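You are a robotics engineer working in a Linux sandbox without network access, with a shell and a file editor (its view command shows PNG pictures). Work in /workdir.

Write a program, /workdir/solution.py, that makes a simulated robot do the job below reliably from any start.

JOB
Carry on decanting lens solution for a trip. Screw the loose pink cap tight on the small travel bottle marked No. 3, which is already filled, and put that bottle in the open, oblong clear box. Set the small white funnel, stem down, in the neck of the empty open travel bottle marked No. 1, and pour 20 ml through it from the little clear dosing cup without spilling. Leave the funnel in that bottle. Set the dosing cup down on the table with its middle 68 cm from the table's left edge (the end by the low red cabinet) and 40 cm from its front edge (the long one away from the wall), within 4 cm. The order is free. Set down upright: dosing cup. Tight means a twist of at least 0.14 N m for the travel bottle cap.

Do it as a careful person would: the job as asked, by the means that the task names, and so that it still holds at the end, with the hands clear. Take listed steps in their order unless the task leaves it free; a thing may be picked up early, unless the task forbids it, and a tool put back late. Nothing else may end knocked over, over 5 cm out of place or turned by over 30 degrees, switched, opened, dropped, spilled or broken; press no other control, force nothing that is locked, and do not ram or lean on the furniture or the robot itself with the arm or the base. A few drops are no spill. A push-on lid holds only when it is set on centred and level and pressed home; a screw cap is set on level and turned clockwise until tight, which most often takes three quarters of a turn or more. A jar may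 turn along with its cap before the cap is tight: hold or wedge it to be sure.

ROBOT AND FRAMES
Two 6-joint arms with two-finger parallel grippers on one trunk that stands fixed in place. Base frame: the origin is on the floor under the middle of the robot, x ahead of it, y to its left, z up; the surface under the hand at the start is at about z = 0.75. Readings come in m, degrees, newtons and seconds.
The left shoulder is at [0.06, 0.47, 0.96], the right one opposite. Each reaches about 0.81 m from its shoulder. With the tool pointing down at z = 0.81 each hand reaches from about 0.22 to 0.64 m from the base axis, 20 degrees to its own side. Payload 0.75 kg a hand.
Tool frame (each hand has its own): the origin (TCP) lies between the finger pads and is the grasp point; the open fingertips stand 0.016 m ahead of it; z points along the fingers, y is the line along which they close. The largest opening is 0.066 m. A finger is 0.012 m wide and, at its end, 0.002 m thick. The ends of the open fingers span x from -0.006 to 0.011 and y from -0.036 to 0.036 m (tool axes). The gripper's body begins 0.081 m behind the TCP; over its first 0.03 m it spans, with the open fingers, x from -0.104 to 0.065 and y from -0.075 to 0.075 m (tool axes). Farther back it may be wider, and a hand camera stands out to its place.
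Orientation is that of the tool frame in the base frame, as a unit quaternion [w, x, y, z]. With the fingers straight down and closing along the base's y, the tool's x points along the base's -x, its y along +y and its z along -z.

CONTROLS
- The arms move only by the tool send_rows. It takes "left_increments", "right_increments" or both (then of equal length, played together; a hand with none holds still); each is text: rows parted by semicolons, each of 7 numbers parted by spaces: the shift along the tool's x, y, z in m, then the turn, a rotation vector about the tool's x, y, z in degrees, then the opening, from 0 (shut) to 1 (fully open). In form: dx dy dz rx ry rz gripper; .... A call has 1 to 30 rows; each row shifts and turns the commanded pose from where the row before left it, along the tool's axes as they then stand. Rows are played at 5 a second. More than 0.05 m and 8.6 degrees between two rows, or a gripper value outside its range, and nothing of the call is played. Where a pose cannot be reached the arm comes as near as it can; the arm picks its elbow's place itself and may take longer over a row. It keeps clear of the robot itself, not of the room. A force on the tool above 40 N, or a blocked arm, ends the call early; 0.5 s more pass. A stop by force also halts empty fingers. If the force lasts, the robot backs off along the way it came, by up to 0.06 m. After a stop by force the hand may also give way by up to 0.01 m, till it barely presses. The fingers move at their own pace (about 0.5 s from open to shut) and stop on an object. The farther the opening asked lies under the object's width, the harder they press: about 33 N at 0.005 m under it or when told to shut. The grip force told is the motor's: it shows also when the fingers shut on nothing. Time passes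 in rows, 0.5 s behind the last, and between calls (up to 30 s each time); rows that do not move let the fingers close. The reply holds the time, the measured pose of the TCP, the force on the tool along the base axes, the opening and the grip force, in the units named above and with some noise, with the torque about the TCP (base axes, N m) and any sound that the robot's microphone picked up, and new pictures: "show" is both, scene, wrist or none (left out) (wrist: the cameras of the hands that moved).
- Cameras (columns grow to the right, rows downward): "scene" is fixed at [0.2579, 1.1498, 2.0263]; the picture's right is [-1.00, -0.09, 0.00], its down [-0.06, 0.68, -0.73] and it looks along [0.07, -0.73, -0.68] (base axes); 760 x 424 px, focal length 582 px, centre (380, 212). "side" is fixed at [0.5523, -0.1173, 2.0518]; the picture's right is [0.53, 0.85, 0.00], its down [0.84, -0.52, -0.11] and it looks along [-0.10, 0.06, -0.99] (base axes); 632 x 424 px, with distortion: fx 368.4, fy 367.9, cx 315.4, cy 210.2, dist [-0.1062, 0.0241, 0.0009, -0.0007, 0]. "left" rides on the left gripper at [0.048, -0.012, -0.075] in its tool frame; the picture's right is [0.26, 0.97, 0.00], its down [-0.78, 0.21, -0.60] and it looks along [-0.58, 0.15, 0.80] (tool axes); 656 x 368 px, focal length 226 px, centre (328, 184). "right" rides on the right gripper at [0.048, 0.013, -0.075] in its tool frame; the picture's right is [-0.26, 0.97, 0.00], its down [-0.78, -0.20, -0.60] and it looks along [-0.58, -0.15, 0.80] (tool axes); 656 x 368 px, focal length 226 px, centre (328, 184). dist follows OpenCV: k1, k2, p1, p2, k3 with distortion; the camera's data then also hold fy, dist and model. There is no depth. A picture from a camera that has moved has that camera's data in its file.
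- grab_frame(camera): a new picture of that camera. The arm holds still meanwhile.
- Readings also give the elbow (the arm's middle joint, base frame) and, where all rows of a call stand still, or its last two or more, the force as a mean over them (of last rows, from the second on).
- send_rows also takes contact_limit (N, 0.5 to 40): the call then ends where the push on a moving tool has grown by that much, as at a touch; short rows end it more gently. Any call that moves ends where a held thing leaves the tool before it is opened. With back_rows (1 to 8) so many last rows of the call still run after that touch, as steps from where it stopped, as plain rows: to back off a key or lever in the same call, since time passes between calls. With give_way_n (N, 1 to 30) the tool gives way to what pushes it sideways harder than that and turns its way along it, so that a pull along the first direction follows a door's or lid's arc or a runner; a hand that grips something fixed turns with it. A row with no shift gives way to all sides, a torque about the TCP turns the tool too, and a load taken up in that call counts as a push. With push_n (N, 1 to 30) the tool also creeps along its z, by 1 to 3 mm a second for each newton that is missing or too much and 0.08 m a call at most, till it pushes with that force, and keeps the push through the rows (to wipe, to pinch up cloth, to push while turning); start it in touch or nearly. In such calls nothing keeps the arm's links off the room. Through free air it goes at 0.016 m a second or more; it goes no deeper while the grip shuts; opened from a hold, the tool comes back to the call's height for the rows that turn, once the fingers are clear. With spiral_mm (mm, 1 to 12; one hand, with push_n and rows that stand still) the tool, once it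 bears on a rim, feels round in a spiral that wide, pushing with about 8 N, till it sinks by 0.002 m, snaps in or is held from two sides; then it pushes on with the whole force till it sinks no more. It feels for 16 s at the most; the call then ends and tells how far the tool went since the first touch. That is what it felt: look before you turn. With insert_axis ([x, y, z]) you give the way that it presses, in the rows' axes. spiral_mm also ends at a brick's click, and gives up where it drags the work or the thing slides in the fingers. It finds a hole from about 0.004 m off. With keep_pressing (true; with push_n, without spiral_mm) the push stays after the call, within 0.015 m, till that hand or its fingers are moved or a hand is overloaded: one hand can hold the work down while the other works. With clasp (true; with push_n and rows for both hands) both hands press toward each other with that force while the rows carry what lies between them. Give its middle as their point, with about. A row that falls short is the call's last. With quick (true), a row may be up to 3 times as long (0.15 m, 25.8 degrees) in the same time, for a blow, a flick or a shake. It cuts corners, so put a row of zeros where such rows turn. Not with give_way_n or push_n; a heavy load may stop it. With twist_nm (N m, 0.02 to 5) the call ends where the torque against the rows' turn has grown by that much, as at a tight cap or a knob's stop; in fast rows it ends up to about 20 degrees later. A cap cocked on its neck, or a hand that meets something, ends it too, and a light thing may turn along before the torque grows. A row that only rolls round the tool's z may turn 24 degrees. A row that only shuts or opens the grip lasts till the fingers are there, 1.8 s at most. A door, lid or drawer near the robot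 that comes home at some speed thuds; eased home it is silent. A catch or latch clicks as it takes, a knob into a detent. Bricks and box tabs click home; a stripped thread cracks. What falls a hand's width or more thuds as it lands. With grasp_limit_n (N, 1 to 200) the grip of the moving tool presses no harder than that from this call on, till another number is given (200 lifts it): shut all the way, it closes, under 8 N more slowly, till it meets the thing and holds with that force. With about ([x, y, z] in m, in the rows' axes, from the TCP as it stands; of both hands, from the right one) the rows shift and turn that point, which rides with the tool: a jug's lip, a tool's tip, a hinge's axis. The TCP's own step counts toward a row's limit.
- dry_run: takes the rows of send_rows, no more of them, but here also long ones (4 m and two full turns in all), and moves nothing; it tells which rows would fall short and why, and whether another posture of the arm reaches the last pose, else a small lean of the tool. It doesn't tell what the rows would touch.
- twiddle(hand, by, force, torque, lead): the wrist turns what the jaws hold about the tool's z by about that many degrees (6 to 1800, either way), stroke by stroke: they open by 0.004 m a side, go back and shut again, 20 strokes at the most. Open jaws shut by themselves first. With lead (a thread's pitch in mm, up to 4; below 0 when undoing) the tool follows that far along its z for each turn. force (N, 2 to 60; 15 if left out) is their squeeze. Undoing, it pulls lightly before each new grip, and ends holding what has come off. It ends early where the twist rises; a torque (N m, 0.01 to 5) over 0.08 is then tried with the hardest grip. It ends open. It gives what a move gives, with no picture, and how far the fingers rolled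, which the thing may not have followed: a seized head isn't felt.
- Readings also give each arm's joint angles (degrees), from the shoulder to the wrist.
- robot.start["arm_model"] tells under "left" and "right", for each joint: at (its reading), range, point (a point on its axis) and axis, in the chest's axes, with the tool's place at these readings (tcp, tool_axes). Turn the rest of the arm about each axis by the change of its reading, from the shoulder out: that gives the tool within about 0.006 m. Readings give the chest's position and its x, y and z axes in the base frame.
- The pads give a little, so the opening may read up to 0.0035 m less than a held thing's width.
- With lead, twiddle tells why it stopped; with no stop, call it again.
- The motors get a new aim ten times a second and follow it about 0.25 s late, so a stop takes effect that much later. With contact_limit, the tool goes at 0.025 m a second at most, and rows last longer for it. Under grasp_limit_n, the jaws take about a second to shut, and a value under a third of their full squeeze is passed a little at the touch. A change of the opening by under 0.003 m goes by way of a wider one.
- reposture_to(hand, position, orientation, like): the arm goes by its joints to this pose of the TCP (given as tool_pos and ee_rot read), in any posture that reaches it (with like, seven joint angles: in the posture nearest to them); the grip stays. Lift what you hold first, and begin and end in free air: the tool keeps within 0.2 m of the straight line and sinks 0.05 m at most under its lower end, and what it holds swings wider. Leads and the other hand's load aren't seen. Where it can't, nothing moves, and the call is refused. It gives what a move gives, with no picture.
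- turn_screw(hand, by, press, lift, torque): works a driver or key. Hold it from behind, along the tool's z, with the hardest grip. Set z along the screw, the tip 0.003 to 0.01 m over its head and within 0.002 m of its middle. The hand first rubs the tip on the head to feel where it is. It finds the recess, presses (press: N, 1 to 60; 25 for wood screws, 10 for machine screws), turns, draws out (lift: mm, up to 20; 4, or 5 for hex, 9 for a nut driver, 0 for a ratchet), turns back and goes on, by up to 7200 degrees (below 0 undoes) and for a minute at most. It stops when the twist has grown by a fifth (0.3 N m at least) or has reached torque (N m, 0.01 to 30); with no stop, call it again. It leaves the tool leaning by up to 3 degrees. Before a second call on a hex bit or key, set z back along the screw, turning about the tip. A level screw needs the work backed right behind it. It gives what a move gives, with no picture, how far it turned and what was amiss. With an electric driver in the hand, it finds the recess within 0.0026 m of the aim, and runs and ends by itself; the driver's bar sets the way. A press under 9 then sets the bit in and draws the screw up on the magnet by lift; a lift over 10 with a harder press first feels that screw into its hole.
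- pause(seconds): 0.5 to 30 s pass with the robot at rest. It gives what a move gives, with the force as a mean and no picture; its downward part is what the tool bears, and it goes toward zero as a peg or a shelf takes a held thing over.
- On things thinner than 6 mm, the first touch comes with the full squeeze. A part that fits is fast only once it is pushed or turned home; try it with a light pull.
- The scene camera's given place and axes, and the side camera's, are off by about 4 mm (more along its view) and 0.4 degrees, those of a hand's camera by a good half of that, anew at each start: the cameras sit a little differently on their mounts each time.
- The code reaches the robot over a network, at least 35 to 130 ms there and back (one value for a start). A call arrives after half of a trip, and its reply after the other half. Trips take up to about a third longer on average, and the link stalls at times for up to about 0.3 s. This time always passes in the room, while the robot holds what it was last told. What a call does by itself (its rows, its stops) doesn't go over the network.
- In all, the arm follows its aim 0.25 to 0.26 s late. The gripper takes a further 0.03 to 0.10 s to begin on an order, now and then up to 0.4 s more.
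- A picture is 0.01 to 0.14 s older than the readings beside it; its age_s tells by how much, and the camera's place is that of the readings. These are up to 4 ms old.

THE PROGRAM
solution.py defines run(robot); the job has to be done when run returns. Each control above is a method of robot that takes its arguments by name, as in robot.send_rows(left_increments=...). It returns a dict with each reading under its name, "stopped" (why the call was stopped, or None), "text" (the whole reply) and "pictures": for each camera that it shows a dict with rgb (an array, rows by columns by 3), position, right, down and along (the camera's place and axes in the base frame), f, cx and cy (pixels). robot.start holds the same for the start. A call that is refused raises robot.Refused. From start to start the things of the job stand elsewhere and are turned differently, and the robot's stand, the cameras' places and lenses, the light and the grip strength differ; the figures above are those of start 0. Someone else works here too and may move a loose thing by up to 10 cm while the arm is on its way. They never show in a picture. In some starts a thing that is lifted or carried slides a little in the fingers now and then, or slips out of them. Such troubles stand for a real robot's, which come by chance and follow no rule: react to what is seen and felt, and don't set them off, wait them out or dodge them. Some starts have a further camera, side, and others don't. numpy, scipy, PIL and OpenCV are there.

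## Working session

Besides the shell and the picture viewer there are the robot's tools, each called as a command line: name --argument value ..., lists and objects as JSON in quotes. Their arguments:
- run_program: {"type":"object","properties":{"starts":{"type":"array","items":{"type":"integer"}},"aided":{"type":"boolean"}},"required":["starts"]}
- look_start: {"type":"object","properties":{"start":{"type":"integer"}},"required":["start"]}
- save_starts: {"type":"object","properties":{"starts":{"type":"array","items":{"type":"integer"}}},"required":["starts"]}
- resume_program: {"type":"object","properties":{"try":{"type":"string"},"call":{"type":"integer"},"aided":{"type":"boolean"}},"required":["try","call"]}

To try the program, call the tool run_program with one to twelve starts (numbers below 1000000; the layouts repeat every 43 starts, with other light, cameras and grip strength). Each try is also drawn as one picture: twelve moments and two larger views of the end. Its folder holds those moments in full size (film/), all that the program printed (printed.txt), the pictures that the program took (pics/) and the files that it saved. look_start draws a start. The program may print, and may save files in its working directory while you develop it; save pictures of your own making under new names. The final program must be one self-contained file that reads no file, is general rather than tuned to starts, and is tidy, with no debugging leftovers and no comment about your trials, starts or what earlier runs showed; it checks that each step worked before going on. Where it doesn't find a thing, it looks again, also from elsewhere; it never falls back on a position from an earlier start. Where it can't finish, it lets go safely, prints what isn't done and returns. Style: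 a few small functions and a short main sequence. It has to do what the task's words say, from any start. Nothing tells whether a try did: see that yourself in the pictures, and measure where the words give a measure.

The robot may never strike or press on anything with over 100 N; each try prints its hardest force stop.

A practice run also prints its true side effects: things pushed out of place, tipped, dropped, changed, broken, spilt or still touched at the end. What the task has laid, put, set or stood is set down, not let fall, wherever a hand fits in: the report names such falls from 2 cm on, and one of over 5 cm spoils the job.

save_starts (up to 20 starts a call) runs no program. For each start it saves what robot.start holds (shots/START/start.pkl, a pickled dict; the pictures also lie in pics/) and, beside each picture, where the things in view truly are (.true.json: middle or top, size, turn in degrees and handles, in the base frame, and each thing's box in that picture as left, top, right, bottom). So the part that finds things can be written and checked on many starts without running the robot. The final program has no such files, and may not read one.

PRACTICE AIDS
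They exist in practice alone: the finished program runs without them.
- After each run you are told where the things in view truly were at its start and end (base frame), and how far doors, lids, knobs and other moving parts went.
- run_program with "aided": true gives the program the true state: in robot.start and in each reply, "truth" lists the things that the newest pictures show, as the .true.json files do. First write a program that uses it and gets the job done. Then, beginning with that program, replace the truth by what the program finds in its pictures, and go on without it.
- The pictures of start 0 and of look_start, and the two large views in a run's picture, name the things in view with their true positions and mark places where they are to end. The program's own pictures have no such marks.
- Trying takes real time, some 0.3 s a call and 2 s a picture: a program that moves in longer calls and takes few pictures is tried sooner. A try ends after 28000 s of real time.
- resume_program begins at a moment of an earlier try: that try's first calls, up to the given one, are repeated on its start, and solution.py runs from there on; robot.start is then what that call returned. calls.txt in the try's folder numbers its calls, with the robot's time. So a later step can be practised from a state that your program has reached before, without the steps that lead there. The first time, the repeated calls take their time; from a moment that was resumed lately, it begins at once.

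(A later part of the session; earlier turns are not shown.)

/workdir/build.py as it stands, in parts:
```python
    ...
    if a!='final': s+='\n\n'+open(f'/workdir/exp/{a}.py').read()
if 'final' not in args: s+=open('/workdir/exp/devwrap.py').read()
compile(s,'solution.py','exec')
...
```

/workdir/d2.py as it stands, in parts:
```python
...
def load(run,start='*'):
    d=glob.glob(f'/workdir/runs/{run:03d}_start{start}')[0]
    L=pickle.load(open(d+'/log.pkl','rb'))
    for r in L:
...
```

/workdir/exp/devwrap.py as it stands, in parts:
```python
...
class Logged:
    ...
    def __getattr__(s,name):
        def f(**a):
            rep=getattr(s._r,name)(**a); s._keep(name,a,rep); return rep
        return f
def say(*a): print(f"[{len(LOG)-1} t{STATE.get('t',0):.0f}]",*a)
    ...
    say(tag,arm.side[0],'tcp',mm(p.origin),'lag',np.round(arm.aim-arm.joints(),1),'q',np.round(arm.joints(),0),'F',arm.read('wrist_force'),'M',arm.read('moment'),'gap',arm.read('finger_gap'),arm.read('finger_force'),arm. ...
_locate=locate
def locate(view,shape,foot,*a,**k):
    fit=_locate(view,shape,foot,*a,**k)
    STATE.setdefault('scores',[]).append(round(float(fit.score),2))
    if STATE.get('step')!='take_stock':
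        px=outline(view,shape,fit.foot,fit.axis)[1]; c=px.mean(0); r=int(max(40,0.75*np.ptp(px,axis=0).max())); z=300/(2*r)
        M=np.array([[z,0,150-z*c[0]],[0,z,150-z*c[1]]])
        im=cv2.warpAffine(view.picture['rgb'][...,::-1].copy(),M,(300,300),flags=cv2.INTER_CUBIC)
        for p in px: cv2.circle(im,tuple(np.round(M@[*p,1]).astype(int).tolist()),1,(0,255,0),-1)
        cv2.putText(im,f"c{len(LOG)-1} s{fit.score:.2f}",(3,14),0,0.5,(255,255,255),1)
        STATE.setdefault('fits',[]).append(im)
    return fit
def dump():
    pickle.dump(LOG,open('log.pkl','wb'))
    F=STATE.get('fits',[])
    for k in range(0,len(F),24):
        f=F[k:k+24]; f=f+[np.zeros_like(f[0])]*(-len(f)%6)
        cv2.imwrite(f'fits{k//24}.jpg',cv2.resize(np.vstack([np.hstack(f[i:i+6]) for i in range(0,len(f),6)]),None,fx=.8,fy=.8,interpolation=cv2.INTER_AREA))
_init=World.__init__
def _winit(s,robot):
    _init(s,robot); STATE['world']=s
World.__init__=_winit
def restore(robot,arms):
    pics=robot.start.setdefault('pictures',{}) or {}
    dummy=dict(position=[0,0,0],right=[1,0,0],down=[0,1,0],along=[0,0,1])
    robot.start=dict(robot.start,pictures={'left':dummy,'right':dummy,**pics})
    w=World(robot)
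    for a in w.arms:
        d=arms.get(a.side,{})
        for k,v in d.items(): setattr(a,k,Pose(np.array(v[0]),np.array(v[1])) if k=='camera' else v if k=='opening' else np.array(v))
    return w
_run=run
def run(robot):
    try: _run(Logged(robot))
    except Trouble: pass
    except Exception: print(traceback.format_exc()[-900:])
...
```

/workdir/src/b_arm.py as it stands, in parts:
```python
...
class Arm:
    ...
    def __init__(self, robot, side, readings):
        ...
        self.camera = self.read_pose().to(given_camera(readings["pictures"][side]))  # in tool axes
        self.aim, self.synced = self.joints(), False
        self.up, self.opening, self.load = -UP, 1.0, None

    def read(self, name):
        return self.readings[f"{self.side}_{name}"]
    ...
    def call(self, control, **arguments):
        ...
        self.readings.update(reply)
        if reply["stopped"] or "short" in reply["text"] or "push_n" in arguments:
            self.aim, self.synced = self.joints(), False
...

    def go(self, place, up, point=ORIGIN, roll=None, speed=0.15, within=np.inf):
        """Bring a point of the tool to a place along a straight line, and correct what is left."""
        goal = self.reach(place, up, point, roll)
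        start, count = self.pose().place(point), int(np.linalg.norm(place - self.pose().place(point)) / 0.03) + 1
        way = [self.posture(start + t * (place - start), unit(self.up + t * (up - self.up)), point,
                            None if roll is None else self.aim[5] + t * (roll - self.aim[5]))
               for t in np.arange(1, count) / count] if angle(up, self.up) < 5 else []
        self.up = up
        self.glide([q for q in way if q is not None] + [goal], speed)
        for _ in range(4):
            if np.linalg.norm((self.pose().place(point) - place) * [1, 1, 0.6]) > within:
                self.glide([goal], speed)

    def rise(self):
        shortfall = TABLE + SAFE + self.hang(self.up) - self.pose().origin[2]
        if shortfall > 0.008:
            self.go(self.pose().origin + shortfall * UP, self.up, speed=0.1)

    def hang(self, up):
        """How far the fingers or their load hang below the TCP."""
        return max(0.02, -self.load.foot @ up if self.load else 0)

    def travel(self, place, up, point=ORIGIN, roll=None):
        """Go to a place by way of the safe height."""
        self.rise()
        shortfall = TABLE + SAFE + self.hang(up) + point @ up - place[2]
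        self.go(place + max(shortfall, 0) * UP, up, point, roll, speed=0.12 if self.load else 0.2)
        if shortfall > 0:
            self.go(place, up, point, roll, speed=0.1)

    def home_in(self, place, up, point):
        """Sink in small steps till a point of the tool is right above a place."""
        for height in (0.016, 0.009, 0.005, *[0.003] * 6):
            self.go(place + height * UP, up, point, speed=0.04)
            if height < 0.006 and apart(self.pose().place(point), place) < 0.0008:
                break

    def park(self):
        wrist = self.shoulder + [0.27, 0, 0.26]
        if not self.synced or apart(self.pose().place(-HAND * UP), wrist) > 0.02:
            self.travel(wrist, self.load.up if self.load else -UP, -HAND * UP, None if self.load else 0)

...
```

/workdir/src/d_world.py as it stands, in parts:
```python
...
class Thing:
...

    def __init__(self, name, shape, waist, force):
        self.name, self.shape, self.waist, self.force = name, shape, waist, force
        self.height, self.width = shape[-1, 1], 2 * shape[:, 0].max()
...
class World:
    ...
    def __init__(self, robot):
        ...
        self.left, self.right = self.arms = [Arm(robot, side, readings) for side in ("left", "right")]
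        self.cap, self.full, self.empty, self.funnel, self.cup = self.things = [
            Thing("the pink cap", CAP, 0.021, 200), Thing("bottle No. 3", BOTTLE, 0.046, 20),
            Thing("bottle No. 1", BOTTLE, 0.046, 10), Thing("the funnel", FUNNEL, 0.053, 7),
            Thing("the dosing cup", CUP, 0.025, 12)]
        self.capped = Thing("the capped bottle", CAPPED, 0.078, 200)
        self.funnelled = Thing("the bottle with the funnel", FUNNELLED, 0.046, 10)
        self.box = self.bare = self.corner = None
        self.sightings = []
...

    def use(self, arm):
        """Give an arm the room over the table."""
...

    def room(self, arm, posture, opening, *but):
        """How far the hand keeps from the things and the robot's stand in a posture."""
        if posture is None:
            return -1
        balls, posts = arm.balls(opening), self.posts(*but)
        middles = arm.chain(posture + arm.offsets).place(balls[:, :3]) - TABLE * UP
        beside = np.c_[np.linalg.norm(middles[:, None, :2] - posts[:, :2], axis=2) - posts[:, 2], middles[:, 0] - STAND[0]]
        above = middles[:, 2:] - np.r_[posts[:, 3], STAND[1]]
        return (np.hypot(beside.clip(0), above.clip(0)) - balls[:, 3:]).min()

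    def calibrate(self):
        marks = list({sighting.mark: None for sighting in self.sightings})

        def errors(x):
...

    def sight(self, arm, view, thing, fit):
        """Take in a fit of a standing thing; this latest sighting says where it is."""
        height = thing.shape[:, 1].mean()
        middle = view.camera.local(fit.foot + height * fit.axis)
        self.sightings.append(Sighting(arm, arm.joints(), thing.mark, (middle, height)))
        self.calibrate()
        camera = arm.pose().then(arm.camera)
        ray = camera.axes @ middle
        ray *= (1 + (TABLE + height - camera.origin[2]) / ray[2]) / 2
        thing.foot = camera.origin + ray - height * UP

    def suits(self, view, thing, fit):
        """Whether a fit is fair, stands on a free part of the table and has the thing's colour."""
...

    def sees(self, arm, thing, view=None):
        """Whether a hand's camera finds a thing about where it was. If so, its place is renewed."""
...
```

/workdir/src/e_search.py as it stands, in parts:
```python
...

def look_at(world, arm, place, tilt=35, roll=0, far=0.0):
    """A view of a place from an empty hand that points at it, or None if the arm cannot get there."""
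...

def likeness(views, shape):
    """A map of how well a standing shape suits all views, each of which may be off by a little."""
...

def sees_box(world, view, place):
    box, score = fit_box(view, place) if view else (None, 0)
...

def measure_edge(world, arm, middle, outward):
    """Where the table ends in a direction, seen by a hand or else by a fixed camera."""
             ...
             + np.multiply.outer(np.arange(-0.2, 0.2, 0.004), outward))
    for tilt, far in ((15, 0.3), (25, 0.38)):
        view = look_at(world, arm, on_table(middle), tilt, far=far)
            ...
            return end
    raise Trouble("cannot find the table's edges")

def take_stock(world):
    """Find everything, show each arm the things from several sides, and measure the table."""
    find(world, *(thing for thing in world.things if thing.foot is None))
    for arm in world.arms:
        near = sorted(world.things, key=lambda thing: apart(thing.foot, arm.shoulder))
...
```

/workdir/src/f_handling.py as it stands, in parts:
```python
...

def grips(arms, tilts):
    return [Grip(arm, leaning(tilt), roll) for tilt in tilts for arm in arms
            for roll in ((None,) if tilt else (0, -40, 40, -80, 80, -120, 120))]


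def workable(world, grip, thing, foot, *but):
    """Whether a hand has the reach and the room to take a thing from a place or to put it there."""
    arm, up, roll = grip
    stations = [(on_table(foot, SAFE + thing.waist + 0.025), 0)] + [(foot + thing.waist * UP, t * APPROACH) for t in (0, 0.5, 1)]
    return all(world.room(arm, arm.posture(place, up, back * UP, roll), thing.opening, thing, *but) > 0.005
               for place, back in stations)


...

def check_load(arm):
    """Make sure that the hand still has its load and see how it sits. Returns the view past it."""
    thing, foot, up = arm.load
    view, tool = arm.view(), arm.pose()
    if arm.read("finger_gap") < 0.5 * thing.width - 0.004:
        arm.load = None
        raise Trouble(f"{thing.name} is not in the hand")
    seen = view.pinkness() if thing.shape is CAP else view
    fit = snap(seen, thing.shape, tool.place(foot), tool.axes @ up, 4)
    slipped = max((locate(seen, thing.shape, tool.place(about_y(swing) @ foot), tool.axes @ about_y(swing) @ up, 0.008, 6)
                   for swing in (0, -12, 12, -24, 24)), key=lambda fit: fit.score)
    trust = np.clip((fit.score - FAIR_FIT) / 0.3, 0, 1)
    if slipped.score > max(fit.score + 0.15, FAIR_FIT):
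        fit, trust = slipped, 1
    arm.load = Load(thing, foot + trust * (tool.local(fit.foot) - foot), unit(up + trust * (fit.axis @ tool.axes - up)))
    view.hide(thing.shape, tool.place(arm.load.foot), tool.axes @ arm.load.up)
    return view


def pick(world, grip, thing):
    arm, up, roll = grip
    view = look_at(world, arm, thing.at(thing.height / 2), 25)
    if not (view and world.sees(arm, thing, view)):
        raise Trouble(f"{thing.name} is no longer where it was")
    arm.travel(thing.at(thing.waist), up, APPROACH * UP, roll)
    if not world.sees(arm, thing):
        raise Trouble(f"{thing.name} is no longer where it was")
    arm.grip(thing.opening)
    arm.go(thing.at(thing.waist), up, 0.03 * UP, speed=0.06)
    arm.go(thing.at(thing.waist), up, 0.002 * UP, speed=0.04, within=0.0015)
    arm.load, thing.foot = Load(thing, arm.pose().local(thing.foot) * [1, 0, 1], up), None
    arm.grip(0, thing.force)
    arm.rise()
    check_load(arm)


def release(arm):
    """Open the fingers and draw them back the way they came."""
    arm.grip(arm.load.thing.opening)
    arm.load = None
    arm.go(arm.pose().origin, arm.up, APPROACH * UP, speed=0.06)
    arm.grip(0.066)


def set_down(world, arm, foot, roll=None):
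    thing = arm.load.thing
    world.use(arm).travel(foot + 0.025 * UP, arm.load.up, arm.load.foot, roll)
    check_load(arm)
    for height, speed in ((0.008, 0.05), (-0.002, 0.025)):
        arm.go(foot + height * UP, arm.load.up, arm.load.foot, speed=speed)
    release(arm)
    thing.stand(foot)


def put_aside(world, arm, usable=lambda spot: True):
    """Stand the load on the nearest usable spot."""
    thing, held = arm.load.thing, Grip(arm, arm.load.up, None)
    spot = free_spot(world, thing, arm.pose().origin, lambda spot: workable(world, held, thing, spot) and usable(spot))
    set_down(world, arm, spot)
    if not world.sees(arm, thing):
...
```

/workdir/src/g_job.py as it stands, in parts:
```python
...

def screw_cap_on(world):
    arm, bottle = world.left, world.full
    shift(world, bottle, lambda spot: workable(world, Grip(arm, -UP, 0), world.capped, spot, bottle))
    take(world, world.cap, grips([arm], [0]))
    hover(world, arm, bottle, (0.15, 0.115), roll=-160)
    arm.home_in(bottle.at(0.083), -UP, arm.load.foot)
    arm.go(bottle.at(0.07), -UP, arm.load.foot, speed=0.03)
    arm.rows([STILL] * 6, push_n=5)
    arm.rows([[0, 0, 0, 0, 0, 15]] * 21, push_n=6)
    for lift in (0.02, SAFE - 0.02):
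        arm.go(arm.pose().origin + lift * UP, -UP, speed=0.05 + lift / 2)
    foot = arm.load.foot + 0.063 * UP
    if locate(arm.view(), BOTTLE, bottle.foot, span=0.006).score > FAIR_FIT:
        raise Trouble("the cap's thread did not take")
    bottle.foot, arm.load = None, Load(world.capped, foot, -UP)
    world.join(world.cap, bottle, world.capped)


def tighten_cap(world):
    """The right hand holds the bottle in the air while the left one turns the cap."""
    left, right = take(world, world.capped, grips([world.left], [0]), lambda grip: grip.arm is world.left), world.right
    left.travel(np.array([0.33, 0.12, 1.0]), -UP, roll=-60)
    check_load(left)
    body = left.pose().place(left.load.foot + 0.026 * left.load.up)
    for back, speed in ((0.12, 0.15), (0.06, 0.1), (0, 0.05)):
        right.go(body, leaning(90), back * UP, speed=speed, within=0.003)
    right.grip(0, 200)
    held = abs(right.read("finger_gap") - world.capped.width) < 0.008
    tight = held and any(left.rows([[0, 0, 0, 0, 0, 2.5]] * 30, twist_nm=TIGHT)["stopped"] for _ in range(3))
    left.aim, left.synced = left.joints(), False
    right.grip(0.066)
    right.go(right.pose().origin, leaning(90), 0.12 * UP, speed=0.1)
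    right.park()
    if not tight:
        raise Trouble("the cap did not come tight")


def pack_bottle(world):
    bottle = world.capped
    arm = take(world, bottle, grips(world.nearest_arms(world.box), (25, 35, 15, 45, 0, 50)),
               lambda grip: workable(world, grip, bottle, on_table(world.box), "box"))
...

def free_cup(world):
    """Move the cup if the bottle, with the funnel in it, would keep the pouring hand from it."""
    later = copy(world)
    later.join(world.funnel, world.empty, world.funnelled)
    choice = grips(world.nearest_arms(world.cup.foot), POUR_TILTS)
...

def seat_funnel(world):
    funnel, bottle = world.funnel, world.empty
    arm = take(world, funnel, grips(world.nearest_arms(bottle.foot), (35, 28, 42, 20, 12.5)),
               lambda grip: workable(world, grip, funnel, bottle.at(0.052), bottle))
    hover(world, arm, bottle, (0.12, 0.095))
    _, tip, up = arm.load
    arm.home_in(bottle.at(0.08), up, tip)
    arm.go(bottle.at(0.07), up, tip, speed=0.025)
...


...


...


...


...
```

```bash
cd /workdir; rm -rf src_v1; cp -r src src_v1; python3 - <<'E'
def sub(p,pairs):
    s=open(p).read()
    for a,b in pairs:
        if isinstance(a,tuple):
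            i=s.index(a[0]); j=s.index(a[1],i) if a[1] else len(s); s=s[:i]+b+s[j:]
        else:
            assert s.count(a)==1,(p,a,s.count(a)); s=s.replace(a,b)
    open(p,'w').write(s)
sub('src/b_arm.py',[
("        self.up, self.opening, self.load = -UP, 1.0, None\n","        self.up, self.roll, self.opening, self.load = -UP, None, 1.0, None\n"),
("            self.aim, self.synced = self.joints(), False\n        return reply\n",
 "            self.aim, self.synced = self.joints(), False\n            self.roll = None if self.roll is None else self.aim[5]\n        return reply\n"),
('''"short" in reply["text"] or "push_n" in arguments:''','''"short" in reply["text"] or {"push_n", "twist_nm"} & set(arguments):'''),
(("    def go(self","    def park(self"),'''    def go(self, place, up, point=ORIGIN, roll=None, speed=0.15, within=np.inf):
        """Bring a point of the tool to a place along a straight line, and correct what is left."""
        goal, start = self.reach(place, up, point, roll), self.pose().place(point)
        count = int(np.linalg.norm(place - start) / 0.03) + 1
        alike = angle(up, self.up) < 5 and (roll is None) == (self.roll is None)
        way = [self.posture(start + t * (place - start), unit(self.up + t * (up - self.up)), point,
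                            None if roll is None else self.aim[5] + t * (roll - self.aim[5]))
               for t in np.arange(1, count) / count if alike]
        self.up, self.roll = up, roll
        self.glide([q for q in way if q is not None] + [goal], speed)
        for _ in range(4):
            if np.linalg.norm((self.pose().place(point) - place) * [1, 1, 0.6]) > within:
                self.glide([goal], speed)

    def move(self, place, point=ORIGIN, **manner):
        """Go to a place without turning the hand."""
        self.go(place, self.up, point, self.roll, **manner)

    def carry(self, foot, **manner):
        """Bring the load's foot to a place, with the load upright."""
        self.go(foot, self.load.up, self.load.foot, self.roll, **manner)

    def load_foot(self):
        return self.pose().place(self.load.foot)

    def hang(self, up):
        """How far the fingers or their load hang below the TCP."""
        return max(0.02, -self.load.foot @ up if self.load else 0)

    def rise(self):
        shortfall = TABLE + SAFE + self.hang(self.up) - self.pose().origin[2]
        if shortfall > 0.008:
            self.move(self.pose().origin + shortfall * UP, speed=0.1)

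    def travel(self, place, up, point=ORIGIN, roll=None):
        """Go to a place by way of the safe height."""
        self.rise()
        shortfall = TABLE + SAFE + self.hang(up) + point @ up - place[2]
        self.go(place + max(shortfall, 0) * UP, up, point, roll, speed=0.12 if self.load else 0.2)
        if shortfall > 0:
            self.move(place, point, speed=0.1)

    def nudge(self, shift):
        """Shift the load a little. This is the finest move, as long as the joints keep their directions."""
        start, end = (self.reach(self.load_foot() + t * shift, self.load.up, self.load.foot, self.roll) for t in (0, 1))
        self.follow([self.aim + end - start], 0.03)

    def home_in(self, foot):
        """Sink in small steps till the load's foot is right at a place."""
        for _ in range(3):
            for height in (0.018, 0.013):
                self.carry(foot + height * UP, speed=0.04)
            for _ in range(12):
                miss = foot - self.load_foot()
                if miss[2] < -0.001:
                    self.nudge(np.r_[0.6 * miss[:2], max(miss[2], -0.0025)])
            if apart(self.load_foot(), foot) < 0.0008:
                break

'''),
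("self.travel(wrist, self.load.up if self.load else -UP, -HAND * UP, None if self.load else 0)",
 "self.travel(wrist, self.load.up if self.load else -UP, -HAND * UP, self.roll if self.load else 0)"),
])
sub('src/d_world.py',[
("    def __init__(self, name, shape, waist, force):\n        self.name, self.shape, self.waist, self.force = name, shape, waist, force",
 "    def __init__(self, name, shape, waist):\n        self.name, self.shape, self.waist = name, shape, waist"),
(("        self.cap, self.full, self.empty","        self.box = self.bare"),'''        self.cap, self.full, self.empty, self.funnel, self.cup = self.things = [
            Thing("the pink cap", CAP, 0.021), Thing("bottle No. 3", BOTTLE, 0.046), Thing("bottle No. 1", BOTTLE, 0.046),
            Thing("the funnel", FUNNEL, 0.053), Thing("the dosing cup", CUP, 0.025)]
        self.capped = Thing("the capped bottle", CAPPED, 0.078)
        self.funnelled = Thing("the bottle with the funnel", FUNNELLED, 0.046)
'''),
(("    def room(self","    def calibrate"),'''    def room(self, arm, posture, opening, *but):
        """How far the hand keeps from the things and the robot's stand in a posture."""
        if posture is None:
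            return -1
        balls, posts = arm.balls(opening), self.posts(*but)
        true, read = (arm.chain(q).place(balls[:, :3]) - TABLE * UP for q in (posture + arm.offsets, posture))
        read -= 0.01  # the robot keeps this much farther from its stand, going by its readings
        beside = np.c_[np.linalg.norm(true[:, None, :2] - posts[:, :2], axis=2) - posts[:, 2],
                       np.minimum(true, read)[:, 0] - STAND[0]]
        above = np.c_[true[:, 2:] - posts[:, 3], np.minimum(true, read)[:, 2] - STAND[1]]
        return (np.hypot(beside.clip(0), above.clip(0)) - balls[:, 3:]).min()

'''),
(("    def sight(self","    def suits"),'''    def sight(self, arm, view, thing, fit):
        """Take in a fit of a standing thing; its top in this latest sighting says where it is."""
        height = thing.shape[:, 1].mean()
        middle, top = view.camera.local(fit.foot + np.outer([height, thing.height], fit.axis))
        self.sightings.append(Sighting(arm, arm.joints(), thing.mark, (middle, height)))
        self.calibrate()
        camera = arm.pose().then(arm.camera)
        ray = camera.axes @ top
        ray *= (1 + (TABLE + thing.height - camera.origin[2]) / ray[2]) / 2
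        thing.foot = camera.origin + ray - thing.height * UP

'''),
(("    def sees(self",None),'''    def sees(self, arm, thing, view, span=0.006):
        """Whether a hand's view has a thing about where it was. If so, its place is renewed."""
        fits = (locate(view, thing.shape, thing.foot, span=width) for width in {0.006, span} if view)
        fit = max((fit for fit in fits if self.suits(view, thing, fit)), key=lambda fit: fit.score, default=None)
        if fit:
            self.sight(arm, view, thing, fit)
        return bool(fit)

    def confirm(self, arm, thing, view):
        if not self.sees(arm, thing, view):
            raise Trouble(f"{thing.name} is not where it should be")
'''),
])
sub('src/e_search.py',[
(("def look_at","def likeness"),'''def check_load(arm):
    """Make sure that the hand still has its load and see how it sits. Returns the view past it."""
    thing, foot, up = arm.load
    view, tool = arm.view(), arm.pose()
    if arm.read("finger_gap") < 0.5 * thing.width - 0.004:
        arm.load = None
        raise Trouble(f"{thing.name} is not in the hand")
    seen = view.pinkness() if thing.shape is CAP else view
    fit = snap(seen, thing.shape, tool.place(foot), tool.axes @ up, 4)
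    slipped = max((locate(seen, thing.shape, tool.place(about_y(swing) @ foot), tool.axes @ about_y(swing) @ up, 0.008, 6)
                   for swing in (0, -12, 12, -24, 24)), key=lambda fit: fit.score)
    trust = np.clip((fit.score - FAIR_FIT) / 0.3, 0, 1)
    if slipped.score > max(fit.score + 0.15, FAIR_FIT):
        fit, trust = slipped, 1
    arm.load = Load(thing, foot + trust * (tool.local(fit.foot) - foot), unit(up + trust * (fit.axis @ tool.axes - up)))
    view.hide(thing.shape, tool.place(arm.load.foot), tool.axes @ arm.load.up)
    return view


def look_at(world, arm, place, tilt=35, roll=0, far=0.0):
    """A hand's view of a place, past its upright load if it has one. None if the arm cannot get there."""
    bearings = [(leaning(lean, roll), None if lean else roll) for lean in range(tilt, 56 if tilt else 1, 10)]
    for up, roll in [(arm.load.up, arm.roll)] if arm.load else bearings:
        distance = max(far, (TABLE + SAFE + arm.hang(up) - place[2]) / -up[2])
        point = np.array([0, 0.35 * distance + 0.025 if arm.load else 0, distance])
        if arm.posture(place, up, point, roll) is not None:
            world.use(arm).travel(place, up, point, roll)
            return check_load(arm) if arm.load else arm.view()
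    return None


def fixed_views(world):
    for arm in world.arms:
        arm.park()
    return [View(world.robot.grab_frame(camera=camera)["pictures"][camera])
            for camera in ("scene", "side") if camera in world.robot.start["pictures"]]


def survey(world, turn):
    """Views of the whole work place from the fixed cameras and, in each turn differently, from the hands."""
    views = fixed_views(world)
    for arm, side in zip(world.arms, (1, -1)):
        own = [look_at(world, arm, on_table((x - 0.03 * turn, side * (y - 0.05 * turn))), 25 - 5 * turn, far=0.3)
               for x, y in ((0.45, 0.3), (0.33, 0.1), (0.55, 0.07))]
        if all(own) and not world.sightings:
            seat_camera(arm, [view.picture for view in own])
        views += filter(None, own)
    return views


'''),
(("def sees_box","def measure_edge"),'''def sees_box(world, arm, place):
    """Whether a hand finds the box near a place. If so, its place is renewed."""
    view = look_at(world, arm, on_table(place), 25, far=0.3)
    box, score = fit_box(view, place) if view else (None, 0)
    if score > 0.55:
        world.box = box
    return score > 0.55


def find_box(world, views):
    grey = greyness(views, 0.03)
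    scores = cv2.GaussianBlur(grey, (0, 0), 12) - 0.5 * cv2.GaussianBlur(grey, (0, 0), 30)
    for _ in range(4):
        place = peak(scores, 0.1)
        if any(sees_box(world, arm, place) for arm in world.nearest_arms(place)):
            return


def is_filled(view, thing, fit):
    """The wood shows through an empty bottle's foot, but not through a filled one's."""
    return foot_colour(view, view.grey, thing.shape, fit) > -0.4


def recognise(world, arm, place, wanted):
    """Look at a place from close by, and take note if one of the wanted things stands there."""
    view = look_at(world, arm, place + 0.025 * UP)
    twins = {world.full, world.empty} if {world.full, world.empty} <= set(wanted) else ()
    for span in (0.015, 0.035) if view else ():
        fits = [(locate(view, thing.shape, place, span=span, lean=3), thing) for thing in wanted]
        for fit, thing in sorted(fits, key=lambda pair: -pair[0].score):
            mistaken = thing in twins and is_filled(view, thing, fit) != (thing is world.full)
            if fit.score > SURE_FIT and world.suits(view, thing, fit) and not mistaken:
                thing.stand(fit.foot)
                world.sight(arm, view, thing, fit)
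                return True
    return False


def find_missing(world):
    """Search, with other views in each turn, till the box and all things are recognised."""
    for turn in range(3):
        if not world.missing() and world.box is not None:
            return
        views = survey(world, turn)
        world.bare = greyness(views, 0) < -0.3
        if world.box is None:
            find_box(world, views)
        maps = {thing: likeness(views, thing.shape) for thing in world.missing()}
        for _ in range(len(maps) + 3):
            wanted = world.missing()
            if wanted:
                scores = np.where(world.gap(GRID) > 0.015, np.max([maps[thing] for thing in wanted], axis=0), -1)
                place = peak(scores, 0.025)
                for scores_of_one in maps.values():
                    scores_of_one[np.isinf(scores)] = -1
                any(recognise(world, arm, place, wanted) for arm in world.nearest_arms(place))


def regroup(world):
    """After a mishap: get the hands clear, see what is still in its place and search for the rest."""
    for arm in world.arms:
        arm.rise()
        if arm.load and arm.read("finger_gap") < 0.5 * arm.load.thing.width - 0.004:
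            arm.load = None
        if not arm.load:
            arm.grip(0.066)
    for thing in world.things:
        if thing.foot is not None and not any(world.sees(arm, thing, look_at(world, arm, thing.at(0.025)))
                                              for arm in world.nearest_arms(thing.foot)):
            thing.foot = None
    if world.box is not None and not any(sees_box(world, arm, world.box) for arm in world.nearest_arms(world.box)):
        world.box = None
    find_missing(world)


'''),
(("    for tilt, far in ((15, 0.3)",'    raise Trouble("cannot find the table'),'''    for tilt, far in ((15, 0.3), (25, 0.38), (None, None)):
        for view in filter(None, [look_at(world, arm, on_table(middle), tilt, far=far)] if tilt else fixed_views(world)):
            end = wood_end(view, lines)
            if end is not None:
                return end
'''),
("    find(world, *(thing for thing in world.things if thing.foot is None))\n","    find_missing(world)\n    world.need(*world.things)\n"),
("world.sees(arm, thing, view)\n    for thing in world.things:\n        thing.foot = on_table","world.sees(arm, thing, view, span=0.025)\n    for thing in world.things:\n        thing.foot = on_table"),
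])
sub('src/d_world.py',[
("    def use(self, arm):",'''    def missing(self):
        held = [arm.load.thing for arm in self.arms if arm.load]
        return [thing for thing in self.things if thing.foot is None and thing not in held]

    def need(self, *things):
        names = [thing.name for thing in self.missing() if thing in things] + ["the box"] * (self.box is None)
        if names:
            raise Trouble(f"cannot find {' and '.join(names)}")

    def use(self, arm):'''),
])
sub('src/f_handling.py',[
(("def grips","def workable"),'''def grips(arms, tilts):
    """Ways to hold a thing: leaning outward by one of some tilts, or straight down at any roll."""
    return [Grip(arm, leaning(tilt), roll) for tilt in tilts for arm in arms
            for roll in ((None,) if tilt else (0, -40, 40, -80, 80, -120, 120))]


def sideways_grips(arms, tilts):
    """Ways to hold a thing with the hand leaning to the left or the right."""
    return [Grip(arm, leaning(tilt), roll) for roll in (-45, 45, -80, 80, -115, 115) for tilt in tilts for arm in arms]


'''),
(("def check_load",None),'''def pick(world, grip, thing):
    arm, up, roll = grip
    world.confirm(arm, thing, look_at(world, arm, thing.at(thing.height / 2), 25))
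    arm.travel(thing.at(thing.waist), up, APPROACH * UP, roll)
    world.confirm(arm, thing, arm.view())
    arm.grip(thing.opening)
    arm.move(thing.at(thing.waist), 0.03 * UP, speed=0.06)
    arm.move(thing.at(thing.waist), 0.002 * UP, speed=0.04, within=0.0015)
    arm.load, thing.foot = Load(thing, arm.pose().local(thing.foot) * [1, 0, 1], up), None
    for force in (7, 200):
        arm.grip(0, force)
    arm.rise()
    check_load(arm)


def release(arm):
    """Open the fingers and draw them back the way they came."""
    arm.grip(arm.load.thing.opening)
    arm.load = None
    arm.move(arm.pose().origin, APPROACH * UP, speed=0.06)
    arm.grip(0.066)


def set_down(world, arm, foot):
    world.use(arm).travel(foot + 0.025 * UP, arm.load.up, arm.load.foot, arm.roll)
    check_load(arm)
    for height, speed in ((0.008, 0.05), (-0.002, 0.025)):
        arm.carry(foot + height * UP, speed=speed)
    arm.load.thing.stand(foot)
    release(arm)


def put_aside(world, arm, usable=lambda spot: True):
    """Stand the load on the nearest usable spot."""
    thing, held = arm.load.thing, Grip(arm, arm.load.up, arm.roll)
    spot = free_spot(world, thing, arm.pose().origin, lambda spot: workable(world, held, thing, spot) and usable(spot))
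    set_down(world, arm, spot)
    world.confirm(arm, thing, arm.view())


def shift(world, thing, usable):
    """Move a thing to the nearest usable spot, unless it stands on one."""
    world.need(thing)
    for arm in world.arms:
        if arm.load and (arm.load.thing is thing or not usable(thing.foot)):
            put_aside(world, arm, usable if arm.load.thing is thing else lambda spot: True)
    if not usable(thing.foot):
        arms = world.nearest_arms(thing.foot)
        choice = [grip for grip in grips(arms, (25, 15, 35, 0, 45)) + sideways_grips(arms, (25,))
                  if workable(world, grip, thing, thing.foot)]
        spot = free_spot(world, thing, thing.foot, lambda spot: usable(spot) and first_workable(world, choice, thing, spot))
        grip = first_workable(world, choice, thing, spot)
        pick(world, grip, thing)
        set_down(world, grip.arm, spot)
        world.confirm(grip.arm, thing, grip.arm.view())


def take(world, thing, choice, serves=lambda grip: True):
    """Get a thing into a hand, with one of a choice of grips that serves for what comes next."""
    for arm in world.arms:
        if arm.load and arm.load.thing is not thing:
            put_aside(world, arm)
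    for arm in world.arms:
        if arm.load and serves(Grip(arm, arm.load.up, arm.roll)):
            return arm
    choice = list(filter(serves, choice))
    shift(world, thing, lambda spot: first_workable(world, choice, thing, spot))
    grip = first_workable(world, choice, thing, thing.foot)
    if not grip:
        raise Trouble(f"there is no way to grip {thing.name}")
    pick(world, grip, thing)
    return grip.arm


def hover(world, arm, target, height):
    """Bring the load over a target, and see just where both are."""
    world.use(arm).carry(target.at(height), speed=0.12)
    world.confirm(arm, target, check_load(arm))
'''),
])
sub('src/g_job.py',[
(("def screw_cap_on","def free_cup"),'''def screw_cap_on(world):
    arm, bottle = world.left, world.full
    shift(world, bottle, lambda spot: workable(world, Grip(arm, -UP, 0), world.capped, spot, bottle))
    take(world, world.cap, grips([arm], [0]), lambda grip: grip.arm is arm)
    arm.travel(bottle.at(0.15), arm.load.up, arm.load.foot, roll=-160)
    for height in (0.15, 0.115):
        hover(world, arm, bottle, height)
    arm.home_in(bottle.at(0.083))
    arm.nudge(-0.013 * UP)
    arm.rows([STILL] * 6, push_n=5)
    if arm.load_foot()[2] > bottle.at(0.071)[2]:
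        raise Trouble("the cap did not go onto the neck")
    arm.rows([[0, 0, 0, 0, 0, 15]] * 21, push_n=6)
    for lift in (0.02, SAFE - 0.02):
        arm.move(arm.pose().origin + lift * UP, speed=0.05 + lift / 2)
    if locate(arm.view(), BOTTLE, bottle.foot, span=0.006).score > FAIR_FIT:
        raise Trouble("the cap's thread did not take")
    bottle.foot, arm.load = None, Load(world.capped, arm.load.foot - 0.063 * arm.load.up, arm.load.up)
    world.join(world.cap, bottle, world.capped)


def tighten_cap(world):
    """The right hand holds the bottle in the air while the left one turns the cap."""
    left, right = world.arms
    take(world, world.capped, grips([left], [0]), lambda grip: grip.arm is left and angle(grip.up, -UP) < 6)
    world.use(left).travel(np.array([0.33, 0.12, 1.0]), -UP, roll=-60)
    check_load(left)
    body = left.pose().place(left.load.foot + 0.026 * left.load.up)
    right.go(body, leaning(90), 0.12 * UP)
    try:
        for back, speed in ((0.06, 0.1), (-0.002, 0.05)):
            right.move(body, back * UP, speed=speed, within=0.003)
        right.grip(0, 200)
        if right.read("finger_gap") < world.capped.width - 0.003:
            raise Trouble("the right hand has no good hold of the bottle")
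        stops = (left.rows([[0, 0, 0, 0, 0, 3.5]] * 30, twist_nm=TIGHT)["stopped"] for _ in range(2))
        if "torque" not in next(filter(None, stops), ""):
            raise Trouble("the cap did not come tight")
    finally:
        right.grip(0.066)
        right.move(right.pose().origin, 0.12 * UP, speed=0.1)
        right.park()


def pack_bottle(world):
    bottle = world.capped
    world.need(bottle)
    arm = take(world, bottle, grips(world.nearest_arms(world.box), (25, 35, 15, 45, 0, 50)),
               lambda grip: workable(world, grip, bottle, on_table(world.box), "box"))
    box = world.box
    if not sees_box(world, arm, box) or apart(box, world.box) > 0.03:
        raise Trouble("the box is not where it should be")
    set_down(world, arm, on_table(world.box, 0.002))
    view = arm.view()
    if sample(view.pink, view.project(bottle.at(0.078) + np.mgrid[-1:1:5j, -1:1:5j, 0:1].T * 0.01)).mean() < 0.3:
        raise Trouble("the bottle is not in the box")
    world.things.remove(bottle)


'''),
("    later = copy(world)\n","    world.need(world.cup, world.empty)\n    later = copy(world)\n"),
(("def seat_funnel","def tipped"),'''def seat_funnel(world):
    """The stem has hardly any play in the neck, so it is set on gently, and anew if it meets the rim."""
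    funnel, bottle = world.funnel, world.empty
    world.need(funnel, bottle)
    arms = world.nearest_arms(bottle.foot)
    arm = take(world, funnel, grips(arms, (25, 32, 18)) + sideways_grips(arms, (25,)) + grips(arms, (40, 12.5)),
               lambda grip: workable(world, grip, funnel, bottle.at(0.052), bottle))
    hover(world, arm, bottle, SAFE)
    for aside in (0, -0.001, 0.001, 0, -0.002, 0.002):
        hover(world, arm, bottle, 0.1)
        arm.home_in(bottle.at(0.082) + aside * unit(arm.pose().axes[:, 0] * [1, 1, 0]))
        arm.nudge(bottle.at(0.074)[2] * UP - arm.load_foot() * UP)
        check_load(arm)
        if arm.load_foot()[2] < bottle.at(0.0775)[2]:
            break
    else:
        raise Trouble("the funnel's stem does not find the neck")
    for height in (0.064, 0.053):
        arm.nudge(bottle.at(height) - arm.load_foot())
    world.join(funnel, bottle, world.funnelled)
    release(arm)
    world.confirm(arm, world.funnelled, arm.view())


'''),
(("def pour(world)",None),'''def pour(world):
    cup, bottle = world.cup, world.funnelled
    world.need(cup, bottle)
    arm = take(world, cup, grips(world.nearest_arms(cup.foot) if cup.foot is not None else world.arms, POUR_TILTS),
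               lambda grip: grip.roll is None and angle(grip.up, -UP) > 40 and workable(world, grip, cup, bottle.at(SAFE), bottle))
    lookout = bottle.at(0.15) + 0.11 * unit((arm.shoulder - bottle.foot) * [1, 1, 0])
    arm.carry(lookout, speed=0.12)
    world.confirm(arm, bottle, check_load(arm))
    for roll in POUR_ROLLS:
        up, lip, height = tipped(arm.load, roll)
        arm.go(bottle.at(bottle.height + height), up, lip, speed=0.04 if roll else 0.1, within=0.003)
        arm.rows([STILL] * 3)
    arm.rows([STILL] * 15)
    for roll in (110, 70, 35, 0):
        up, lip, height = tipped(arm.load, roll)
        arm.go(bottle.at(bottle.height + height + 0.005), up, lip, speed=0.1)
    arm.carry(lookout, speed=0.12)
    view = check_load(arm)
    world.confirm(arm, bottle, view)
    if not is_filled(view, bottle, Fit(bottle.foot, UP, 1)):
        raise Trouble("there is no liquid to be seen in the bottle")


def park_cup(world):
    cup, middle = world.cup, on_table(world.corner + CUP_GOAL)
    goal = max([middle] + [middle + about_z(turn) @ [0.012, 0, 0] for turn in range(0, 360, 45)],
               key=lambda spot: min(world.gap(spot, cup), 0.1))
    if cup.foot is None or apart(cup.foot, goal) > 0.012:
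        arm = take(world, cup, grips(world.nearest_arms(goal), (35, 25, 45, 15, 0)),
                   lambda grip: workable(world, grip, cup, goal))
        set_down(world, arm, goal)
        world.confirm(arm, cup, arm.view())


def clear_hands(world):
    for arm in world.arms:
        if arm.load:
            put_aside(world, arm)
    for arm in world.arms:
        arm.park()


def attempt(world, step):
    """Whether a step worked within a few tries, with a fresh look at everything before each new one."""
    for again in range(4):
        try:
            if again:
                regroup(world)
            step(world)
            return True
        except (Trouble, world.robot.Refused) as trouble:
            print(f"{step.__name__}: {trouble}")
    return False


def run(robot):
    world = World(robot)
    ready = attempt(world, take_stock)
    for part, steps in (("capping and packing bottle No. 3", (screw_cap_on, tighten_cap, pack_bottle)),
                        ("pouring into bottle No. 1", (free_cup, seat_funnel, pour)),
                        ("setting the dosing cup in its place", (park_cup,))):
        if not (ready and all(attempt(world, step) for step in steps)):
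            print(f"Not done: {part}")
    if not attempt(world, clear_hands):
        print("Not done: clearing the hands")
'''),
])
E
cat > exp/hooks.py <<'E'
KEY={'the pink cap':'cap','bottle No. 3':'b3','bottle No. 1':'b1','the funnel':'funnel','the dosing cup':'cup','the capped bottle':'b3','the bottle with the funnel':'b1'}
NOTES=[]
def note(*a): NOTES.append(f"[{len(LOG)-1} t{STATE.get('t',0):.0f}] "+' '.join(str(x) for x in a)); open('dev.txt','w').write('\n'.join(NOTES)+'\n')
def true_named(name,near):
    L=[t for t in STATE.get('list',[]) if t['name']==name and 'centre' in t]
    return min(L,key=lambda t:apart(t['centre'],near)) if L else None
def true_of(thing,near): return true_named(NAMES[KEY[thing.name]][0],near)
def im(v): return np.round(mm(v)).astype(int)
_sees=World.sees
def sees(s,arm,thing,view,**k):
    old=thing.foot; STATE['scores']=[]; ok=_sees(s,arm,thing,view,**k); t=true_of(thing,thing.foot)
    if STATE.get('step')!='take_stock': note('  sees',arm.side[0],KEY[thing.name],ok,STATE['scores'],'moved',mm(thing.foot-old),'err',t and (im(thing.foot-t['centre'])[:2],t['tilt']))
    return ok
World.sees=sees
_sees_box=sees_box
def sees_box(w,arm,place):
    ok=_sees_box(w,arm,place); t=true_named('travel box',place)
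    note('  box',arm.side[0],ok,ok and t and (im(w.box[:2]-t['centre'][:2]),round((w.box[2]-t['yaw'])%180))); return ok
_is_filled=is_filled
def is_filled(view,thing,fit):
    note('  filled?',KEY[thing.name],round(float(foot_colour(view,view.grey,thing.shape,fit)),2)); return _is_filled(view,thing,fit)
def capturn(arm):
    L=[[t for t in STATE.get('list',[]) if t['name']==n and 'centre' in t and apart(t['centre'],arm.pose().origin)<0.03] for n in ('travel bottle cap','travel bottle')]
    return 'rel %.0f'%((L[0][0]['yaw']-L[1][0]['yaw'])%360) if all(L) else ''
_check_load=check_load
def check_load(arm):
    old=arm.load; STATE['scores']=[]; n=len(STATE.get('fits',[]))
    try: return _check_load(arm)
    finally:
        new=arm.load or old; t=true_of(old.thing,arm.pose().origin); del STATE.get('fits',[])[n:]
        if arm.load: keep_fit(STATE['view'],new.thing.shape,Fit(arm.load_foot(),arm.pose().axes@new.up,max(STATE['scores'])))
        mid=new.foot+new.thing.height/2*new.up
        note('  load',arm.side[0],KEY[old.thing.name],max(STATE['scores'],default=0),'foot',mm(new.foot),'up',np.round(np.degrees(np.cross(new.up,arm.up)),1),'gap',arm.read('finger_gap'),'true tilt',t and t['tilt'],'err',t and im(arm.pose().place(mid)-t['centre']),'z',im(arm.pose().place(new.foot)[2]-TABLE),capturn(arm))
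_view=Arm.view
def view_(s): STATE['view']=_view(s); return STATE['view']
Arm.view=view_
_home=Arm.home_in
def home_in(s,foot):
    n=len(LOG); _home(s,foot); note('  home',len(LOG)-n,'calls, miss',mm(s.load_foot()-foot))
Arm.home_in=home_in
def traced(name,show=lambda *a,**k:''):
    f=globals()[name]
    def g(*a,**k):
        note(name,show(*a,**k))
        if show.__code__.co_argcount==0: STATE['step']=name
        try: return f(*a,**k)
        except Trouble as e:
            if not getattr(e,'told',0): e.told=1; note('TROUBLE',e)
            raise
    g.__name__=name; globals()[name]=g
for n in ('take_stock','screw_cap_on','tighten_cap','pack_bottle','free_cup','seat_funnel','pour','park_cup','regroup'): traced(n)
traced('pick',lambda w,g,t:(KEY[t.name],g.arm.side,round(angle(g.up,-UP)),g.roll))
traced('set_down',lambda w,a,f,*r:(a.side,im(f).tolist()))
traced('find_missing',lambda w:[KEY[x.name] for x in w.missing()])
_call=Arm.call
def call(s,control,**a):
    r=_call(s,control,**a)
    if r['stopped'] or 'short' in r['text'] or 'push_n' in a or 'twist_nm' in a or 'hear' in r['text'] or 'sound' in r['text']:
        note('  call',s.side[0],[l[:110] for l in r['text'].split('\n') if 'short' in l or not l.startswith(('left','right','t:','chest'))][:3],'tcp',im(s.pose().origin),'q5',round(s.joints()[5]),'F',s.read('wrist_force'),'M',s.read('moment'),'gaps',r['left_finger_gap'],r['right_finger_gap'])
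    return r
Arm.call=call
E
python3 - <<'E'
p='/workdir/exp/devwrap.py'; s=open(p).read()
a=s.index('_locate=locate'); b=s.index('def dump')
s=s[:a]+'''_locate=locate
def keep_fit(view,shape,fit):
    px=outline(view,shape,fit.foot,fit.axis)[1]; c=px.mean(0); r=int(max(40,0.75*np.ptp(px,axis=0).max())); z=300/(2*r)
    M=np.array([[z,0,150-z*c[0]],[0,z,150-z*c[1]]])
    im=cv2.warpAffine(view.picture['rgb'][...,::-1].copy(),M,(300,300),flags=cv2.INTER_CUBIC)
    for p in px: cv2.circle(im,tuple(np.round(M@[*p,1]).astype(int).tolist()),1,(0,255,0),-1)
    cv2.putText(im,f"c{len(LOG)-1} s{fit.score:.2f}",(3,14),0,0.5,(255,255,255),1)
    STATE.setdefault('fits',[]).append(im)
def locate(view,shape,foot,*a,**k):
    fit=_locate(view,shape,foot,*a,**k)
    STATE.setdefault('scores',[]).append(round(float(fit.score),2))
    if STATE.get('step')!='take_stock': keep_fit(view,shape,fit)
    return fit
def snapshot(w):
    marks={}
    def mk(m): return None if m is None else marks.setdefault(id(m),(len(marks),m.guess.tolist(),m.xy.tolist()))[0]
    names=('cap','full','empty','funnel','cup','capped','funnelled'); nm={id(getattr(w,n)):n for n in names}
    return dict(things=[nm[id(t)] for t in w.things],feet={n:(None if getattr(w,n).foot is None else getattr(w,n).foot.tolist(),mk(getattr(w,n).mark)) for n in names},
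      box=None if w.box is None else w.box.tolist(),corner=None if w.corner is None else w.corner.tolist(),bare=None if w.bare is None else cv2.imencode('.png',w.bare.astype(np.uint8))[1].tobytes(),
      sightings=[(s.arm.side,s.joints.tolist(),mk(s.mark),s.seen[0].tolist(),float(s.seen[1])) for s in w.sightings],marks=sorted(marks.values()),
      arms={a.side:dict(offsets=a.offsets.tolist(),camera=[a.camera.origin.tolist(),a.camera.axes.tolist()],aim=a.aim.tolist(),opening=a.opening,up=a.up.tolist(),roll=None if a.roll is None else float(a.roll),synced=a.synced,
         load=a.load and (nm[id(a.load.thing)],a.load.foot.tolist(),a.load.up.tolist())) for a in w.arms},cams=list(w.robot.start['pictures']))
def revive(robot,S):
    dummy=dict(position=[0,0,0],right=[1,0,0],down=[0,1,0],along=[0,0,1])
    robot.start=dict(robot.start,pictures={c:dummy for c in S['cams']}); w=World(robot); marks=[]
    for _,g,xy in S['marks']: marks.append(Mark(g)); marks[-1].xy=np.array(xy)
    for n,(f,m) in S['feet'].items(): t=getattr(w,n); t.foot=f and np.array(f); t.mark=None if m is None else marks[m]
    w.things=[getattr(w,n) for n in S['things']]; w.box=S['box'] and np.array(S['box']); w.corner=S['corner'] and np.array(S['corner'])
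    w.bare=S['bare'] and cv2.imdecode(np.frombuffer(S['bare'],np.uint8),0)>0
    w.sightings=[Sighting(getattr(w,a),np.array(q),marks[m],(np.array(p),h)) for a,q,m,p,h in S['sightings']]
    for a in w.arms:
        d=S['arms'][a.side]; a.offsets,a.aim,a.up=(np.array(d[k]) for k in ('offsets','aim','up')); a.camera=Pose(*map(np.array,d['camera']))
        a.opening,a.roll,a.synced=d['opening'],d['roll'],d['synced']; a.load=d['load'] and Load(getattr(w,d['load'][0]),*map(np.array,d['load'][1:]))
    return w
'''+s[b:]
s=s.replace('''        def f(**a):
''','''        def f(**a):
            if STATE.get('world') and STATE.get('step')!='take_stock': LOG[-1]['world']=snapshot(STATE['world'])
''')
open(p,'w').write(s)
E
cat > state.py <<'E'
import sys,pickle,glob
d=glob.glob(f'/workdir/runs/{int(sys.argv[1]):03d}_start{sys.argv[2]}')[0]
L=pickle.load(open(d+'/log.pkl','rb')); n=int(sys.argv[3])
first=sum(1 for _ in open(d+'/calls.txt'))-(len(L)-1)
open('/workdir/exp/state.py','w').write('SNAP='+repr(L[n-first]['world'])+'\n'); print(d,first,L[n-first]['call'])
E
cat > tplan.py <<'E'
exec(open("d2.py").read())
import time
A=pickle.load(open('layouts.pkl','rb')); L0=load(18,0)[0]
class R: start=L0
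def world(P):
    w=World(R)
    for t,k in zip(w.things,('cap','b3','b1','funnel','cup')): t.stand(P[k])
    w.box=np.r_[P['box'],P['yaw']]; w.corner=P['cap']+[-.165,.26]; w.bare=(GRID[...,0]<P['cap'][0]+0.38)&(GRID[...,1]>P['cap'][1]-0.68)&(GRID[...,1]<P['cap'][1]+0.25)
    for a in w.arms: a.aim[5]=0
    return w
def name(g): return '%s%.0f%s'%(g.arm.side[0],angle(g.up,-UP),'' if not g.roll else '/%d'%g.roll)
OUT=[]
def pick(world,grip,thing):
    OUT.append(thing.name.split()[-1][:3]+':'+name(grip)); grip.arm.load=Load(thing,-thing.waist*grip.up,grip.up); grip.arm.at=thing.foot; thing.foot=None; grip.arm.roll=grip.roll
def set_down(world,arm,foot):
    OUT.append('->%.0f'%(100*apart(arm.at,foot))); arm.load.thing.stand(foot); arm.load=None
World.sees=lambda *a:True
Arm.view=lambda a:None
Arm.pose=lambda a:Pose(a.at,np.eye(3))
class Done(Exception): pass
_take=take
def take(*a):
    w.arm=_take(*a); raise Done
def upto(step):
    try: step(w)
    except Done: OUT.append('|'); return w.arm
def plan(w):
    arm=upto(screw_cap_on); w.join(w.cap,w.full,w.capped); w.capped.foot=None; arm.load=Load(w.capped,0.083*UP,-UP); arm.at=np.array([.33,.12,1]); arm.roll=0
    arm=upto(pack_bottle); arm.load=None; w.things.remove(w.capped)
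    free_cup(w); arm=upto(seat_funnel); arm.load=None; w.join(w.funnel,w.empty,w.funnelled)
    b=w.funnelled; arm=upto(pour); arm.at=b.foot; rooms=[]
    for roll in POUR_ROLLS:
        up,lip,h=tipped(arm.load,roll); rooms.append(w.room(arm,arm.posture(b.at(b.height+h),up,lip),0.035))
    OUT.append('room %.0f'%(1e3*min(rooms))); upto(park_cup)
if __name__=='__main__':
  for s,P in A.items():
    OUT.clear(); t0=time.time(); w=world(P)
    try: plan(w)
    except Trouble as e: OUT.append('TROUBLE '+str(e))
    print(s,' '.join(OUT),'%.0fs'%(time.time()-t0))
E
python3 build.py common hooks; python3 tplan.py
```

```text
1350 lines
0 cap:l0 | ->1 bot:r45 | fun:l25 | cup:r55 | room 9 | 0s
1 3:l25 ->2 cap:l0 | ->1 bot:r25 | fun:r25 | cup:r55 | room 9 | 0s
2 cap:l0 | ->2 bot:l45 | fun:l25 | cup:r55 | room 9 | 0s
3 3:l25 ->3 cap:l0 | ->1 bot:r50 | fun:r25/-80 | cup:r55 | room 9 | 0s
4 3:l25 ->2 cap:l0 | ->1 bot:l35 | fun:l25 | cup:r55 | room 9 | 0s
5 cap:l0 | ->1 bot:l45 | cup:r25 ->4 fun:r25 | cup:r55 | room 9 | 0s
6 3:l25 ->2 cap:l0 | ->1 bot:l25 | fun:r25 | cup:r55 | room 9 | 0s
7 cap:l0 | ->1 bot:l45 | fun:r25 | cup:r55 | room 9 | 0s
8 cap:l0 | ->1 bot:r25 | fun:l0 ->2 fun:l25 | cup:r55 | room 9 | 1s
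9 cap:l0 | ->1 bot:l25 | fun:l25 | cup:r55 | room 9 | 0s
10 3:l25 ->4 cap:l0 | ->1 bot:r50 | fun:r32 | cup:r55 | room 9 | 0s
11 cap:l0/-40 | ->1 bot:r35 | cup:r35 ->2 fun:r18 | cup:r55 | room 9 | 0s
12 cap:l0 | ->1 bot:r35 | fun:l0/-40 ->3 fun:r25 | cup:r55 | room 9 | 1s
13 3:r25 ->10 cap:l0 | ->1 bot:r45 | fun:r25/-45 | cup:r55 | room 9 | 0s
14 cap:l0 | ->4 bot:r45 | fun:l0/-40 ->2 fun:l25 | cup:r55 | room 9 | 1s
15 cap:l0 | ->1 bot:l35 | fun:l25 | cup:r55 | room 9 | 0s
16 cap:l0 | ->1 bot:r45 | fun:r0/80 ->4 fun:r25/-80 | cup:r55 | room 9 | 1s
17 cap:l0 | ->1 bot:l25 | fun:l25 | cup:r55 | room 9 | 0s
18 cap:l0 | ->1 bot:l35 | fun:r18 | cup:r55 | room 9 | 0s
19 cap:l0/-40 | ->6 bot:r35 | fun:r25 | cup:r55 | room 9 | 0s
20 3:l25 ->2 cap:l0 | ->1 bot:l35 | fun:l25 | cup:r55 | room 9 | 0s
21 cap:l0 | ->1 bot:r45 | fun:r25 | cup:r55 | room 9 | 0s
22 cap:l0 | ->4 bot:r35 | fun:r25 | cup:r55 | room 9 | 0s
23 cap:l0 | ->1 bot:l25 | cup:r0/40 ->6 fun:r25 | cup:r55 | room 9 | 0s
25 cap:l0 | ->1 bot:r35 | fun:l18 | cup:r55 | room 9 | 0s
26 cap:l0 | ->1 bot:l25 | fun:r25 | cup:r55 | room 9 | 0s
27 cap:l0 | ->1 bot:r35 | fun:r25 | cup:r55 | room 9 | 0s
28 3:l25 ->6 cap:l0 | ->1 bot:l45 | fun:l25 | cup:r55 | room 9 | 0s
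29 cap:l0/-40 | ->6 bot:r45 | fun:l25 | cup:r55 | room 9 | 0s
30 3:l25 ->4 cap:l0 | ->1 bot:r45 | fun:r25/-80 | cup:r55 | room 9 | 0s
31 3:r25 ->12 cap:l0 | ->1 bot:r50 | fun:r25 | cup:r55 | room 9 | 0s
32 cap:l0 | ->1 bot:l25 | fun:l0/120 ->4 fun:l25 | cup:r55 | room 9 | 1s
```

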